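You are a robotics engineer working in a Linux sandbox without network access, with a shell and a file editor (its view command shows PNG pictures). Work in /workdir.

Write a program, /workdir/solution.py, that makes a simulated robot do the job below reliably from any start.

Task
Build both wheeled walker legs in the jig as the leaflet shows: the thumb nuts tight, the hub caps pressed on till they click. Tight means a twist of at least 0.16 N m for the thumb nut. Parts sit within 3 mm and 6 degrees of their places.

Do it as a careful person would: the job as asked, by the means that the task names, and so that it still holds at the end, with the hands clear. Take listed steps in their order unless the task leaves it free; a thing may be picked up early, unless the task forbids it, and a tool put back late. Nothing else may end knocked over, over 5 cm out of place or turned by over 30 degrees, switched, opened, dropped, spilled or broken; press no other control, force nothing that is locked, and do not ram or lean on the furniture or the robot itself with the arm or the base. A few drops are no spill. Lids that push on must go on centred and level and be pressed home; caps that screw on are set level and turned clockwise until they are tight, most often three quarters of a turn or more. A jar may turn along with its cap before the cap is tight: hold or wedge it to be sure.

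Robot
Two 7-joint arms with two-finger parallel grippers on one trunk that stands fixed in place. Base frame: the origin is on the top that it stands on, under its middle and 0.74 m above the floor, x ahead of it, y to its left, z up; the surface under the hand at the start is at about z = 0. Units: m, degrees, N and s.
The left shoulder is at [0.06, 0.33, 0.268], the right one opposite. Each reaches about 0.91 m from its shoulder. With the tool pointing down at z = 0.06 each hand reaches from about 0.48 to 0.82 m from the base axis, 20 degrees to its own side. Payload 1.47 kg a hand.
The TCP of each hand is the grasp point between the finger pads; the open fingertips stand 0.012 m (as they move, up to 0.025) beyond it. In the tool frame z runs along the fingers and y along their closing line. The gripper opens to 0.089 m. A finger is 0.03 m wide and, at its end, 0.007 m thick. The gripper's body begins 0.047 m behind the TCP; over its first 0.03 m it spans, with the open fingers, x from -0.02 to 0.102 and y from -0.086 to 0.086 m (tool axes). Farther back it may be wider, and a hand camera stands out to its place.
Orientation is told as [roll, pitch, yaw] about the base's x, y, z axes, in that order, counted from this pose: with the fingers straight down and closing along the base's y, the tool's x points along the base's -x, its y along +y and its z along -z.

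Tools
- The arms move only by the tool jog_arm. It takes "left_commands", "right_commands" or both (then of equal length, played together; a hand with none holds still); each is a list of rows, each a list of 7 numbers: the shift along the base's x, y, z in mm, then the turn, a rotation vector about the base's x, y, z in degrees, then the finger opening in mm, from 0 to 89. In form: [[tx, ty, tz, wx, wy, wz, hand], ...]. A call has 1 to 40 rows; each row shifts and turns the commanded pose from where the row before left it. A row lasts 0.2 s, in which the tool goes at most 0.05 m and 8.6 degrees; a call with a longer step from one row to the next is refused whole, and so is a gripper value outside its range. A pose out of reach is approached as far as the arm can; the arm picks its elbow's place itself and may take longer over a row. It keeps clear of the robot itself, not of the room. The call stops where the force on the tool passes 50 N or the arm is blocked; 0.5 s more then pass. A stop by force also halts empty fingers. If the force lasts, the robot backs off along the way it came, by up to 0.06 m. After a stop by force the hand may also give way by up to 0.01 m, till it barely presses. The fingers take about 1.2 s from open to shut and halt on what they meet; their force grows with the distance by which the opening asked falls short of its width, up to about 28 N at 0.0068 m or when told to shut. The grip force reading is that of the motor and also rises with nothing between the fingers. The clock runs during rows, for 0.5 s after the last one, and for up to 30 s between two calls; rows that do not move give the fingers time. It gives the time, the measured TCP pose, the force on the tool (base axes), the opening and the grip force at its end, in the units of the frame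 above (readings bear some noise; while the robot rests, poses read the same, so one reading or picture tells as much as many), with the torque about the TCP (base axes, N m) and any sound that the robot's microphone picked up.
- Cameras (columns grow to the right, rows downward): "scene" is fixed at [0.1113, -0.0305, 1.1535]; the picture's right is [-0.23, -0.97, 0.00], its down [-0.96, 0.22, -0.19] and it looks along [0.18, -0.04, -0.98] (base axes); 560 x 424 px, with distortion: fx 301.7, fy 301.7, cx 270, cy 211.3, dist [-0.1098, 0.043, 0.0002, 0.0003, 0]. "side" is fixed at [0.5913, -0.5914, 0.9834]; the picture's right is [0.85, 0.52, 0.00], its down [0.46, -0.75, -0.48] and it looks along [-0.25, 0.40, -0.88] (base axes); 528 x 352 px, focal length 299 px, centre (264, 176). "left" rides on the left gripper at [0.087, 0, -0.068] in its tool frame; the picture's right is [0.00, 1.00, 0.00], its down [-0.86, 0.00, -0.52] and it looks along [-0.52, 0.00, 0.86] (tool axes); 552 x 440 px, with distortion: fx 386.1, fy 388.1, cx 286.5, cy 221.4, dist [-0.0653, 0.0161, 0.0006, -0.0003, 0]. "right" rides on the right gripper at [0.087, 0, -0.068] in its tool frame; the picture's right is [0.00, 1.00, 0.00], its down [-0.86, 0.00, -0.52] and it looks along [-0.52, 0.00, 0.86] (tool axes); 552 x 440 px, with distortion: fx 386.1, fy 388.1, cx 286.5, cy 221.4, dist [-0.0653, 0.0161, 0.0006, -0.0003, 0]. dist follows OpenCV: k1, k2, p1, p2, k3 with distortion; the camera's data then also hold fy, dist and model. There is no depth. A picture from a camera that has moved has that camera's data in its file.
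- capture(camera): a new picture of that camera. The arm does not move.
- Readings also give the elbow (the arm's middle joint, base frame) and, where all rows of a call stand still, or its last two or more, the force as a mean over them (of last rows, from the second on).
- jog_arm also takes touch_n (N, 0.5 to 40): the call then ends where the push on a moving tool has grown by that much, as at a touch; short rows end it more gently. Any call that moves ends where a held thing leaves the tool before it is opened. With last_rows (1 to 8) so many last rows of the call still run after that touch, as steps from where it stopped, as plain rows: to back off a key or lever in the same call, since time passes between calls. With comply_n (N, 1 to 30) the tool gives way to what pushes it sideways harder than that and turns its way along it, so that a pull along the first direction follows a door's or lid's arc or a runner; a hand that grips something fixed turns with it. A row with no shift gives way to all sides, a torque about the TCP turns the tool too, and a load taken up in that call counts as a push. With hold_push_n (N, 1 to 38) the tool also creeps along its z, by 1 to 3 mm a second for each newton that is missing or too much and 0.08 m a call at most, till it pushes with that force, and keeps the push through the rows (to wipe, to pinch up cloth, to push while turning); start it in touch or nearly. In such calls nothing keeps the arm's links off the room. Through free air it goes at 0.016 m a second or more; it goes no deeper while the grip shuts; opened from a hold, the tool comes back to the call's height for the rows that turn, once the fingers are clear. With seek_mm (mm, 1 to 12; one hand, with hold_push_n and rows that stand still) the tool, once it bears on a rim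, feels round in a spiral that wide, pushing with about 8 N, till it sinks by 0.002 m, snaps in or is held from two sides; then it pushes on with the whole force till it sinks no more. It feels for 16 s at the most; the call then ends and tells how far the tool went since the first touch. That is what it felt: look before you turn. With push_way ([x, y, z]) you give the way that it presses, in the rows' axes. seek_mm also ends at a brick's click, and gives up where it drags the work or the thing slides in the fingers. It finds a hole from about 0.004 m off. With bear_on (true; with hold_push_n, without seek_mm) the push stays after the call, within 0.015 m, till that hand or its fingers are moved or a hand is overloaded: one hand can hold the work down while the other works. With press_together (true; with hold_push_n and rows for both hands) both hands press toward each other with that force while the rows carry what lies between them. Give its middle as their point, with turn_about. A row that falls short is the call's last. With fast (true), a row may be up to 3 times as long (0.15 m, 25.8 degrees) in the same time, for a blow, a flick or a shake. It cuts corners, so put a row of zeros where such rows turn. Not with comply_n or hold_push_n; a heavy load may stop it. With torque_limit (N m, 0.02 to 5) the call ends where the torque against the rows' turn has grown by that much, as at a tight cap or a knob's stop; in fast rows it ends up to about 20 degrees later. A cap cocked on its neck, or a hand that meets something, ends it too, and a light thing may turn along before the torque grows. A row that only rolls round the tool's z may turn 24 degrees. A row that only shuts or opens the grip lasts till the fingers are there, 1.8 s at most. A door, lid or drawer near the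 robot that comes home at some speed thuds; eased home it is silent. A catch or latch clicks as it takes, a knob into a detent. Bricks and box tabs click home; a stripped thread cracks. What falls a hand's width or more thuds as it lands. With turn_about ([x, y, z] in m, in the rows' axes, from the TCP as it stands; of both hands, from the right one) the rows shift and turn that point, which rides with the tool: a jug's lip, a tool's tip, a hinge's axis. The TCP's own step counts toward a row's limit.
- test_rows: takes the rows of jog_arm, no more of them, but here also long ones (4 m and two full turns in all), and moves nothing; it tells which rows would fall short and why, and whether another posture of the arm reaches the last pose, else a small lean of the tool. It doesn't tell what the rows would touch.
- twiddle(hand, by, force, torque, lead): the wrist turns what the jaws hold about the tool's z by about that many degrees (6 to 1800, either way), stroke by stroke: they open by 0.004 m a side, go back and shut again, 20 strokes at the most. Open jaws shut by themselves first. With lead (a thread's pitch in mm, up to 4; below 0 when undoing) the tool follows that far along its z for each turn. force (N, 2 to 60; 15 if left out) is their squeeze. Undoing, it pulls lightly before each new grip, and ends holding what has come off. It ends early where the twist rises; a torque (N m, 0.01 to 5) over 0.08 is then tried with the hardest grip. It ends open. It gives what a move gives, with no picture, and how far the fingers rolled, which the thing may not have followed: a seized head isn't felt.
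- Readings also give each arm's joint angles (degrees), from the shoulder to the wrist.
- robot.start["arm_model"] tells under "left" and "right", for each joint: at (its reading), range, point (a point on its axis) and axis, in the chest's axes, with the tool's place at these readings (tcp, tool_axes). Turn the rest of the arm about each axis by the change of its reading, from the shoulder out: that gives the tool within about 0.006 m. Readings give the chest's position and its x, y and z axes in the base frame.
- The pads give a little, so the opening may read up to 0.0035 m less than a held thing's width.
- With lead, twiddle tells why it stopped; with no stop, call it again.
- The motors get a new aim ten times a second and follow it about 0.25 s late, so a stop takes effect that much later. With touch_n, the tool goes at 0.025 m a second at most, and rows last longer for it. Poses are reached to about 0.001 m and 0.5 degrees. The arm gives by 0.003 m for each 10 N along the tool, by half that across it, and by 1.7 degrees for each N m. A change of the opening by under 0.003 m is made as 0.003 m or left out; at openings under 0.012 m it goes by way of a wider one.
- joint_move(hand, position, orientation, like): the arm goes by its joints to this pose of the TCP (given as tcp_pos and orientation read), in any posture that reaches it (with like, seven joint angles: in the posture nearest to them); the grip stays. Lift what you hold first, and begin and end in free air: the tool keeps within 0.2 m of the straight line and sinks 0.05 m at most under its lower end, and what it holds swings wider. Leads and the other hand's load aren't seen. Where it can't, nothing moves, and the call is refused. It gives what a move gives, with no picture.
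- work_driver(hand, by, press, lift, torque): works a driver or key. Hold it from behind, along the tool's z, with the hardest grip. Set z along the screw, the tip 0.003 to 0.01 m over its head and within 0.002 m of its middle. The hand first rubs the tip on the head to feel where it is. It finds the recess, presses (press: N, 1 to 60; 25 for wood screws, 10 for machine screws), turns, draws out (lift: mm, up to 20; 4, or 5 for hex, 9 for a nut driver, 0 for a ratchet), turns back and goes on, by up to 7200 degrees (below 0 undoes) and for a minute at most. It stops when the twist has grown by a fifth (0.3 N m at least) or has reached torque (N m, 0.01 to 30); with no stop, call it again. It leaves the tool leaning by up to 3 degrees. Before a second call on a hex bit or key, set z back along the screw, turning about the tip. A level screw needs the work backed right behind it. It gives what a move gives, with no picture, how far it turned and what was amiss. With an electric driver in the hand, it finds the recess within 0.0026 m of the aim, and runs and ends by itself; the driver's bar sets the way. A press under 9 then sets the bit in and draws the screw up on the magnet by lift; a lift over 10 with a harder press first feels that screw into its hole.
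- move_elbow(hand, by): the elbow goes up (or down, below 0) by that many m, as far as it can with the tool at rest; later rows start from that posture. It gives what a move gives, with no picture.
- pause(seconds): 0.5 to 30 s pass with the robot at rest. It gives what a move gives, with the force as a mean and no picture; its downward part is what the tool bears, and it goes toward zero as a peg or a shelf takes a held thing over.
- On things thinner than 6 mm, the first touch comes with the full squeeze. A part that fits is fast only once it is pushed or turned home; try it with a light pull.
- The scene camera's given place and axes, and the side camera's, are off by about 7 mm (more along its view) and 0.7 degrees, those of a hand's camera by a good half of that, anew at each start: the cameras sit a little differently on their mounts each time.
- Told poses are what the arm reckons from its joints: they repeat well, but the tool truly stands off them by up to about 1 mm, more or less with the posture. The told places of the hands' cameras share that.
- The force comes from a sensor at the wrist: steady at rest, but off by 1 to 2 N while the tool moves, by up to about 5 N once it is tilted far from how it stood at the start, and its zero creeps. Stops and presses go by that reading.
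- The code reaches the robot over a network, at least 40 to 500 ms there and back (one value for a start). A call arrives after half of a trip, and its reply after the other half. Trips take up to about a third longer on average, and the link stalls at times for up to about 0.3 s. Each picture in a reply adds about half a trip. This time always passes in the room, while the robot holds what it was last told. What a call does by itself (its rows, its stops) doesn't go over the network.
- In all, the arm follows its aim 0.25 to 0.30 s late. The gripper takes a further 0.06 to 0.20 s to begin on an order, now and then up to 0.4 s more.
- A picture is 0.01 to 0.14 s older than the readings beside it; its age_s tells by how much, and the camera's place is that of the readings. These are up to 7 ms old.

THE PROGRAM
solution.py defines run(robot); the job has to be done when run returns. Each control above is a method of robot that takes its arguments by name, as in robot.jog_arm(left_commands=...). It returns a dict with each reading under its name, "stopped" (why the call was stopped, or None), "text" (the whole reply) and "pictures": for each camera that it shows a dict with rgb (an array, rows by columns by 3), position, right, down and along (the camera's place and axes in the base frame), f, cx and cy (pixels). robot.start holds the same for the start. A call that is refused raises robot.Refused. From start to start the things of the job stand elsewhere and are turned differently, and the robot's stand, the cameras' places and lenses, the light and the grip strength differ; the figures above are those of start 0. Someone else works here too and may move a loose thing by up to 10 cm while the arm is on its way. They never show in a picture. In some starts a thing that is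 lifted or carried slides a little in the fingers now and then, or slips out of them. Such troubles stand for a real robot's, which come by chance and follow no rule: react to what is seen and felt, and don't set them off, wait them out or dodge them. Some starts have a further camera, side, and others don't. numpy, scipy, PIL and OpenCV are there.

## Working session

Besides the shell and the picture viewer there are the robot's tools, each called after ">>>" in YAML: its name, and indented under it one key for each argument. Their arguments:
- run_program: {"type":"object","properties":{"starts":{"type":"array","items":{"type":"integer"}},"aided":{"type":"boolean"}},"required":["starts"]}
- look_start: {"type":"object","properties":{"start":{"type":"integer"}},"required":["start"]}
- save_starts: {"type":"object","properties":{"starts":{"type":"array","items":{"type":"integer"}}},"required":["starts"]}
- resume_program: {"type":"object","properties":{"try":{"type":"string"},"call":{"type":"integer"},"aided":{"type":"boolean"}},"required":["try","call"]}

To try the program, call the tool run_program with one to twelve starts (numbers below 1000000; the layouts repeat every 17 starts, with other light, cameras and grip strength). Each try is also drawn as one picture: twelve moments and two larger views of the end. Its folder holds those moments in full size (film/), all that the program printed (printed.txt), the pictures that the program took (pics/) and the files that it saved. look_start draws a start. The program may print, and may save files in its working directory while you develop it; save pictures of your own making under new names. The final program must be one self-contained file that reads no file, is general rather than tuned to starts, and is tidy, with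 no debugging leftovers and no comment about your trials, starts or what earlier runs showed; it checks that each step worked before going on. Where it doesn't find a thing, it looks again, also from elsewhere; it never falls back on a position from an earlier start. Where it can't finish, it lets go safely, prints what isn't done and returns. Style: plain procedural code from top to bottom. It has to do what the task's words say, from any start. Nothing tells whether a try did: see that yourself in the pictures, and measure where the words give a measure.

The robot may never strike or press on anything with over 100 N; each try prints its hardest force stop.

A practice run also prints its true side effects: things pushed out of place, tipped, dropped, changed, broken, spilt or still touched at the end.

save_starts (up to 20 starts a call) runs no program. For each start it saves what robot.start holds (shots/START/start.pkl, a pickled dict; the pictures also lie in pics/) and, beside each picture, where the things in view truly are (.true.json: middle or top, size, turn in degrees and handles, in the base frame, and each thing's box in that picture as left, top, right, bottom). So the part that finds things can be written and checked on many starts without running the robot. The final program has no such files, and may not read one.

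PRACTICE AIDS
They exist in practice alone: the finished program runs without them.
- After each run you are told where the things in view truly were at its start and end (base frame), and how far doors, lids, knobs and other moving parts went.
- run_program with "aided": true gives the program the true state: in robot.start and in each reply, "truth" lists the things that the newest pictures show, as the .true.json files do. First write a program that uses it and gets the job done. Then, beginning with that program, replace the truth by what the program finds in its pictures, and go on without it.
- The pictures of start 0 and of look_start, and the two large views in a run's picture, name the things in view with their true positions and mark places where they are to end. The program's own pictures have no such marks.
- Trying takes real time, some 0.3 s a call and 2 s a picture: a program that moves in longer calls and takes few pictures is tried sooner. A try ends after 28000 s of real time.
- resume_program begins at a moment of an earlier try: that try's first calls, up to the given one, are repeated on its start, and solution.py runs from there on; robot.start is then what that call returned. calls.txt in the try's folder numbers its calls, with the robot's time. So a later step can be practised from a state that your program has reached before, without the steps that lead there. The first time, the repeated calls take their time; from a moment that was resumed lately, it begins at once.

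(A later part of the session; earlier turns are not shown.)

```bash
cd /workdir; echo "#### 131"; awk '/===== 10/{f=1} f' runs/015_start131/log.txt | cut -c1-200 | head -42; echo ...; tail -8 runs/015_start131/log.txt | cut -c1-200
```

```text
#### 131
[528 t990 r2476] ===== 10 ('nut', 0.091, 0.072)
[535 t1008 r2507] nut right high [218.1, 6.17, 0.0] -0.0 low [0.0, 0.0, 0.0] m0.00 s1.00 both [0.0, 0.12, 0.31] m0.48 true [0.19, 0.064] z[0.0, 0.013] tilt 0 yaw 155.0
[543 t1028 r2541] nut right high [596.91, -462.54, -0.0] -0.0 low [0.33, -0.94, 0.0] m0.98 s1.00 both [0.32, -0.93, 0.08] m0.79 true [0.597, -0.463] z[0.0, 0.013] tilt 0 yaw 99.0
[548 t1035 r2553] gripped 0.0256 16.5 at [-0.73, -0.0, 27.92] seen [0.2, 0.14, -0.0] 0.99
[556 t1048 r2585]    held [-0.01, -0.03, 0.0] 0.99
[556 t1048 r2585] axle [0.86, 1.44, 0.31] m0.75 s1.00 [275.72, -88.75, 11.69]
[559 t1052 r2594]    approach [0.67, -0.32, 0.38] [0.03 0.41 0.  ]
[560 t1055 r2604] entered [0.88, 0.11, 98.28] [-0.5  0.7  0.7]
[561 t1057 r2615]    stroke 130 False [-0.32, -0.25, 6.68] [-4.5 -0.4  5.2] [-0.04, 0.13, 0.04] 0.0252 [ 22.3 -21.2  26.6 154.1  12.8  46.3 158.5]
[563 t1069 r2652]    stroke 320 False [0.48, 0.55, -2.42] [-3.2  2.1  0.7] [0.02, 0.09, 0.03] 0.0256 [ 21.  -20.4  28.1 155.3  14.   43.4 157.6]
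[565 t1080 r2687]    stroke 320 False [0.38, 0.05, -1.12] [-4.1  1.4  3.8] [-0.11, 0.02, 0.04] 0.0256 [ 22.9 -20.2  26.1 155.1  12.8  43.9 158.2]
[567 t1090 r2723]    stroke 320 False [-0.02, -0.15, -1.72] [-0.3  1.   0.3] [-0.08, -0.03, 0.03] 0.0252 [ 23.1 -20.3  26.3 155.4  12.5  43.5 159. ]
[569 t1102 r2762]    stroke 320 False [0.28, -0.25, -1.32] [0.  1.1 0.3] [-0.04, -0.02, 0.03] 0.0256 [ 23.2 -20.2  25.8 155.2  12.8  43.8 158.1]
[571 t1112 r2799]    stroke 320 False [0.08, 0.25, -1.42] [0.  0.8 1.1] [-0.04, -0.05, 0.03] 0.0256 [ 23.2 -20.   25.9 155.   12.4  44.  158.8]
[573 t1122 r2836]    stroke 320 False [-0.02, -0.25, -1.62] [0.2 1.5 0.5] [-0.07, -0.01, 0.04] 0.0252 [ 22.8 -20.4  26.5 155.4  12.9  43.5 158.5]
[575 t1130 r2861]     jog_arm stopped: stopped in row 7 (right hand): the torque grew by the amount asked; the commanded pose is  {}
[575 t1130 r2861]    stroke 320 True [-0.02, 0.45, -0.82] [-0.5 -1.2  1.9] [-0.16, -0.06, -0.01] 0.0252 [ 57.5 -18.5  -9.6 155.3  -4.5  43.1 -53.9]
[577 t1136 r2876]    tighten twist 0.03 [-0.12, -0.05, 0.48] [-0.4  0.6  0.3] [-0.08, -0.08, 0.06] 0.0256 [0.1, 0.0, 30.6]
[578 t1137 r2882]    tighten twist 0.07 [-0.12, -0.05, 0.48] [-0.4  0.7  0.5] [-0.08, -0.06, 0.1] 0.0256 [0.1, 0.0, 25.8]
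[579 t1138 r2886]    tighten twist 0.14 [-0.12, 0.05, 0.48] [-0.1  0.4  0.3] [-0.04, -0.07, 0.17] 0.0256 [0.1, 0.0, 20.6]
[580 t1139 r2891]    tighten twist 0.20 [-0.12, 0.05, 0.48] [-0.2  0.7  0.6] [-0.08, -0.05, 0.23] 0.0256 [0.1, 0.0, 15.9]
[581 t1140 r2898]    tighten twist 0.18 [-0.22, 0.05, 0.48] [-0.4  0.4  0.5] [-0.04, -0.06, 0.21] 0.0259 [0.1, 0.0, 11.0]
[582 t1142 r2904]    tighten twist 0.14 [-0.22, 0.15, 0.48] [-0.3  0.8  0.5] [-0.05, -0.04, 0.17] 0.0259 [0.1, 0.0, 5.7]
[583 t1144 r2912]    tighten twist 0.05 [-0.32, 0.15, 0.38] [-0.4  0.4  0.5] [-0.04, -0.05, 0.08] 0.0256 [0.1, 0.0, 0.5]
[584 t1145 r2918]    tighten twist 0.08 [-0.42, 0.25, 0.38] [-0.4  0.5  0.6] [-0.05, -0.08, 0.11] 0.0252 [0.1, 0.0, -4.5]
[585 t1146 r2923]    tighten twist 0.20 [-0.32, 0.25, 0.38] [-2.8  1.5  1. ] [-0.04, -0.02, 0.23] 0.0252 [0.1, 0.0, -9.1]
[586 t1147 r2929]    tighten twist 0.23 [-0.12, 0.25, 0.38] [-0.4  0.7  0.4] [-0.08, -0.05, 0.26] 0.0256 [0.1, 0.1, -14.1]
[587 t1148 r2935]    tighten twist 0.16 [-0.22, 0.35, 0.38] [-0.3  0.6  0.2] [-0.07, -0.06, 0.19] 0.0259 [0.1, 0.1, -19.2]
[588 t1150 r2940]    tighten twist 0.15 [-0.32, 0.45, 0.38] [-0.1  0.6  0.4] [-0.08, -0.03, 0.18] 0.0259 [0.1, 0.1, -24.2]
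[589 t1151 r2947]    tighten twist 0.09 [-0.32, 0.45, 0.38] [-0.3  0.6  0.3] [-0.06, -0.07, 0.12] 0.0259 [0.1, 0.1, -29.5]
[590 t1152 r2953]    tighten twist 0.05 [-0.42, 0.45, 0.48] [-0.3  0.6  0.5] [-0.06, -0.05, 0.08] 0.0256 [0.1, 0.1, -34.3]
[591 t1153 r2959]    tighten twist 0.14 [-0.42, -0.05, 0.58] [0.2 1.8 0.4] [0.02, -0.08, 0.17] 0.0252 [0.3, 0.1, -39.1]
[592 t1154 r2966]    tighten twist 0.19 [-0.02, 0.25, 0.48] [-0.2  1.   0.3] [-0.1, -0.02, 0.22] 0.0256 [0.1, 0.1, -44.2]
[593 t1156 r2973]    tighten twist 0.18 [-0.12, 0.25, 0.38] [-0.4  0.6  0.2] [-0.09, -0.08, 0.21] 0.0259 [0.1, 0.1, -49.1]
[594 t1157 r2980]    tighten twist 0.14 [-0.12, 0.35, 0.38] [-0.4  0.7  0.3] [-0.08, -0.06, 0.17] 0.0259 [0.1, 0.1, -54.2]
[595 t1158 r2985]    tighten twist 0.08 [-0.22, -0.35, 0.18] [0.4 1.4 0.4] [-0.06, -0.06, 0.11] 0.0259 [0.2, 0.1, -59.3]
[596 t1159 r2991]    tighten twist 0.04 [-0.12, 0.05, 0.08] [-0.1  1.   0.1] [-0.07, -0.05, 0.07] 0.0256 [0.2, 0.1, -64.2]
[597 t1160 r2997]    tighten twist 0.14 [-0.12, 0.05, 0.08] [-0.4  0.8  0.5] [-0.09, -0.07, 0.17] 0.0252 [0.2, 0.1, -69.2]
[598 t1162 r3003]    tighten twist 0.22 [-0.12, 0.15, 0.08] [-0.2  0.7  0.3] [-0.08, -0.07, 0.25] 0.0256 [0.2, 0.1, -74.2]
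[599 t1163 r3013]     jog_arm stopped: stopped in row 6 (right hand): the torque grew by the amount asked; the commanded pose is  {}
[599 t1163 r3013]    stroke 230 True [-0.22, -0.35, -1.22] [1.6 0.8 0.3] [-0.18, -0.1, -0.13] 0.0252 [ 46.1 -18.4   2.2 155.5   0.9  42.9  13. ]
[601 t1169 r3034]    tighten twist 0.18 [-0.42, 0.35, 0.18] [-0.3  0.4  0.3] [-0.05, -0.06, 0.21] 0.0256 [0.1, 0.1, -39.7]
...
[1169 t2028 r7018]    tighten twist 0.16 [0.18, 0.05, 0.78] [-2.1  1.3  0.9] [0.01, -0.02, 0.19] 0.0252 [0.1, 0.1, 16.5]
[1170 t2029 r7025]    tighten twist 0.17 [-0.12, -0.15, 0.78] [-0.6  1.2  0.4] [0.0, -0.04, 0.2] 0.0256 [0.1, 0.1, 11.8]
[1171 t2030 r7033]    tighten twist 0.14 [-0.12, -0.05, 0.68] [-0.6  0.8  0.3] [-0.03, -0.08, 0.17] 0.0259 [0.1, -0.1, 6.5]
[1172 t2031 r7040]    tighten twist 0.10 [-0.22, 0.05, 0.78] [-0.1  1.7  0.3] [0.05, -0.05, 0.13] 0.0259 [0.2, -0.1, 1.4]
[1173 t2032 r7046]    tighten twist 0.06 [0.28, -0.25, 0.78] [-1.   0.9  0.4] [-0.03, -0.04, 0.09] 0.0256 [-0.1, 0.2, -3.5]
[1174 t2034 r7050]    tighten twist 0.00 [0.28, 0.15, 0.68] [-0.5  1.   0.5] [-0.02, -0.08, 0.03] 0.0252 [0.0, 0.2, -9.0]
[1179 t2039 r7062] nut in place? [0.04, 0.62, 0.0] -0.0 m0.70 s1.00 true [0.276, -0.088] z[0.091, 0.103] tilt 0 yaw -177.0
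[1179 t2039 r7062] STUCK a nut does not get tight
```

```bash
cd /workdir; echo "#### 135"; awk '/===== 11/{f=1} f' runs/015_start135/log.txt | cut -c1-200 | head -44; echo ...; tail -5 runs/015_start135/log.txt | cut -c1-200
```

```text
#### 135
[583 t1125 r2976] ===== 11 ('nut', 0.091, -0.072)
[589 t1139 r3003] nut right high [310.4, -365.1, 0.0] 0.0 low [0.27, 0.48, 0.0] m0.84 s1.00 both [0.02, 0.67, 0.41] m0.83 true [0.311, -0.365] z[0.0, 0.013] tilt 0 yaw 81.0
[594 t1146 r3021] gripped 0.0255 16.5 at [-0.25, -0.0, 29.29] seen [0.2, -0.04, -0.0] 0.94
[603 t1160 r3061]    held [-0.0, 0.01, 0.0] 1.0
[603 t1160 r3061] axle [1.13, 0.15, -0.42] m0.69 s1.00 [274.88, -130.49, 12.42]
[606 t1164 r3069]    approach [-0.4, -0.47, -0.09] [ 0.1 -0.1 -0.2]
[607 t1166 r3079] entered [-0.55, -0.62, 98.41] [0.  0.1 0.2]
[608 t1170 r3108]    stroke 220 False [-0.48, -0.81, 6.41] [-0.7 -2.2  4.4] [-0.1, -0.02, 0.0] 0.0253 [ 11.5 -31.4  33.1 159.7  21.7  49.4 156.7]
[610 t1181 r3148]    stroke 320 False [0.42, 0.59, -1.99] [ 1.4 -0.5 -0.4] [-0.07, 0.0, -0.04] 0.0255 [ 11.3 -29.3  33.7 159.9  21.4  47.3 156.6]
[612 t1192 r3190]    stroke 320 False [0.52, -0.11, -1.29] [0.8 0.  0.1] [0.02, 0.08, 0.0] 0.026 [ 11.6 -29.7  33.2 160.2  21.9  47.3 156.1]
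[614 t1203 r3246]    stroke 320 False [0.02, -0.01, -1.19] [ 0.6 -2.1  1.7] [-0.11, -0.09, -0.03] 0.0253 [ 11.5 -29.5  33.5 159.9  21.5  47.7 156.9]
[616 t1215 r3303]    stroke 320 False [-0.08, -0.21, -1.69] [ 2.7 -0.3  0.1] [-0.08, -0.09, 0.0] 0.0255 [ 12.  -29.7  33.  160.3  21.5  47.2 156.9]
[618 t1226 r3354]    stroke 320 False [-0.18, -0.11, -1.69] [ 0.1 -1.6  0.6] [-0.11, -0.09, 0.0] 0.026 [ 12.2 -29.5  32.7 160.2  21.3  47.3 156.8]
[620 t1236 r3402]    stroke 320 False [-0.08, -0.31, -1.49] [ 0.8 -1.2  0. ] [-0.07, -0.11, -0.01] 0.0253 [ 11.9 -29.3  32.9 159.9  21.1  47.6 156.9]
[622 t1244 r3426]     jog_arm stopped: stopped in row 3 (right hand): the torque grew by the amount asked; the commanded pose is  {}
[622 t1244 r3426]    stroke 320 True [-0.28, 0.19, -0.29] [ 0.9 -1.4  0.2] [-0.11, -0.01, -0.11] 0.0255 [  68.2  -28.5  -26.8  160.5  -17.8   46.4 -125.5]
[624 t1249 r3449]    tighten twist 0.16 [0.12, 0.59, 0.61] [ 3.  -2.3  0.1] [-0.13, -0.13, 0.15] 0.0253 [0.1, 0.1, 37.6]
[625 t1250 r3456]    tighten twist 0.23 [-0.08, 0.89, 0.81] [ 3.1 -0.9  0. ] [-0.11, -0.09, 0.22] 0.0253 [-0.1, -0.2, 32.9]
[626 t1252 r3466]    tighten twist 0.19 [-0.28, 0.79, 0.51] [ 3.1 -0.9  0.1] [-0.08, -0.06, 0.18] 0.0255 [-0.1, -0.1, 27.8]
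[627 t1253 r3472]    tighten twist 0.16 [-0.08, 1.39, 0.81] [ 0.9 -1.4  0.7] [-0.04, -0.05, 0.15] 0.026 [0.0, 0.1, 22.9]
[628 t1254 r3479]    tighten twist 0.13 [-0.08, 0.99, 0.71] [ 0.8 -1.5  0.5] [-0.11, -0.02, 0.12] 0.026 [0.2, -0.1, 17.7]
[629 t1255 r3485]    tighten twist 0.07 [-0.28, 0.49, 0.61] [ 2.4 -0.5  0.2] [-0.04, -0.05, 0.06] 0.026 [0.1, -0.3, 12.5]
[630 t1257 r3493]    tighten twist 0.03 [-0.48, 0.69, 0.61] [ 0.5 -0.5  0.3] [-0.06, 0.01, 0.02] 0.0255 [-0.1, 0.0, 7.6]
[631 t1258 r3502]     jog_arm stopped: stopped in row 3 (right hand): the torque grew by the amount asked; the commanded pose is  {}
[631 t1258 r3502]    stroke 320 True [-0.68, 0.09, -0.09] [-0.3 -0.8  0. ] [-0.04, -0.01, -0.06] 0.0255 [  68.1  -28.2  -26.7  160.2  -17.1   46.8 -123.6]
[633 t1263 r3527]    tighten twist 0.00 [1.02, 0.09, 0.71] [ 0.6 -0.5  0.4] [0.0, 0.02, -0.01] 0.0253 [0.2, -0.1, 35.0]
[634 t1264 r3535]    tighten twist 0.21 [1.52, 0.29, 0.61] [ 1.  -0.5  0.2] [0.0, -0.01, 0.2] 0.0253 [0.1, -0.2, 30.2]
[635 t1266 r3543]    tighten twist 0.19 [1.12, -0.01, 0.61] [ 0.6 -0.6  0.1] [-0.02, -0.03, 0.18] 0.0255 [0.0, -0.3, 25.4]
[636 t1267 r3550]    tighten twist 0.16 [1.42, -0.01, 0.51] [ 0.5 -0.3  0.2] [-0.05, 0.01, 0.15] 0.026 [0.0, 0.0, 19.8]
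[637 t1268 r3556]    tighten twist 0.11 [1.12, 0.49, 0.71] [-0.2 -0.5  0.3] [-0.01, -0.02, 0.1] 0.026 [0.0, -0.1, 15.0]
[638 t1269 r3564]    tighten twist 0.05 [1.32, 0.19, 0.61] [ 2.5 -0.9  0. ] [-0.04, -0.04, 0.04] 0.0255 [0.0, -0.2, 9.6]
[639 t1271 r3570]    tighten twist 0.02 [1.42, -0.01, 0.61] [ 0.2 -0.6  0.4] [-0.03, -0.03, 0.01] 0.0253 [0.0, -0.3, 5.0]
[640 t1272 r3578]     jog_arm stopped: stopped in row 3 (right hand): the torque grew by the amount asked; the commanded pose is  {}
[640 t1272 r3578]    stroke 320 True [1.12, 0.49, -0.19] [-1.  -0.6  0.2] [-0.07, 0.04, -0.06] 0.0253 [  67.2  -27.7  -25.7  160.1  -16.7   46.5 -126.5]
[642 t1276 r3597]    tighten twist 0.06 [0.62, -0.21, 1.11] [ 0.3 -0.2  0.2] [-0.04, -0.02, 0.05] 0.0255 [0.2, 0.0, 37.4]
[643 t1278 r3604]    tighten twist 0.12 [0.72, -0.21, 1.11] [0.4 0.  0.3] [-0.06, 0.01, 0.11] 0.0253 [0.1, 0.0, 32.5]
[644 t1279 r3612]    tighten twist 0.21 [0.72, -0.41, 1.01] [0.4 0.  0.4] [-0.03, 0.01, 0.2] 0.0255 [0.1, 0.0, 27.8]
[645 t1280 r3619]    tighten twist 0.17 [0.42, 0.09, 1.21] [ 0.1 -0.4  0.2] [-0.03, -0.04, 0.16] 0.026 [-0.1, -0.1, 22.7]
[646 t1281 r3625]    tighten twist 0.14 [0.72, -0.11, 1.11] [ 1.  -0.5  0.1] [-0.06, 0.01, 0.13] 0.026 [0.0, -0.1, 17.7]
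[647 t1283 r3632]    tighten twist 0.06 [0.22, 0.39, 1.21] [ 0.6 -0.6 -0.2] [-0.04, -0.03, 0.05] 0.026 [-0.2, 0.0, 12.2]
[648 t1284 r3639]    tighten twist 0.05 [0.62, -0.21, 1.11] [ 0.5 -0.6  0.3] [-0.01, 0.03, 0.04] 0.0255 [0.0, 0.0, 7.3]
[649 t1285 r3646]    tighten twist 0.10 [0.52, -0.01, 1.11] [ 2.2 -0.6 -0.2] [-0.06, -0.05, 0.09] 0.0253 [0.1, -0.2, 2.4]
[650 t1286 r3653]    tighten twist 0.23 [0.22, -0.11, 1.01] [ 0.  -0.6  0.4] [-0.05, -0.02, 0.22] 0.0255 [0.0, -0.2, -2.3]
[651 t1288 r3660]    tighten twist 0.16 [0.42, -0.01, 1.01] [ 0.8 -0.9  0.1] [-0.08, -0.01, 0.15] 0.026 [0.0, -0.2, -7.5]
...
[1109 t1993 r7055]    tighten twist 0.08 [0.72, -0.11, 0.71] [ 0.2 -0.5  0.2] [-0.05, -0.06, 0.07] 0.026 [0.0, -0.2, 8.0]
[1110 t1994 r7064]    tighten twist 0.04 [0.72, -0.31, 0.71] [ 0.1 -0.1 -0.2] [-0.1, -0.05, 0.03] 0.0255 [-0.1, -0.2, 3.2]
[1111 t1995 r7073]    tighten twist 0.01 [0.92, -0.21, 0.71] [ 0.4 -0.8  0.1] [-0.16, -0.04, 0.0] 0.0253 [0.2, -0.2, -1.8]
[1116 t2001 r7089] nut in place? [-0.8, -1.08, 0.0] 0.0 m0.70 s1.00 true [0.274, -0.131] z[0.091, 0.103] tilt 0 yaw 41.0
[1116 t2001 r7089] STUCK a nut does not get tight
```

```bash
cd /workdir && wc -l src/*.py && cat build.sh
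```

```text
  101 src/a_head.py
  448 src/b_arm.py
  205 src/c_vision.py
  336 src/d_find.py
  576 src/e_job.py
   22 src/x_exp.py
   23 src/x_test.py
   92 src/z_dev.py
 1803 total
#!/bin/sh
# usage: build.sh [job files...]
cd /workdir; cat src/a_head.py src/b_arm.py src/c_vision.py src/d_find.py "$@" > solution.py; python3 -m py_compile solution.py
```

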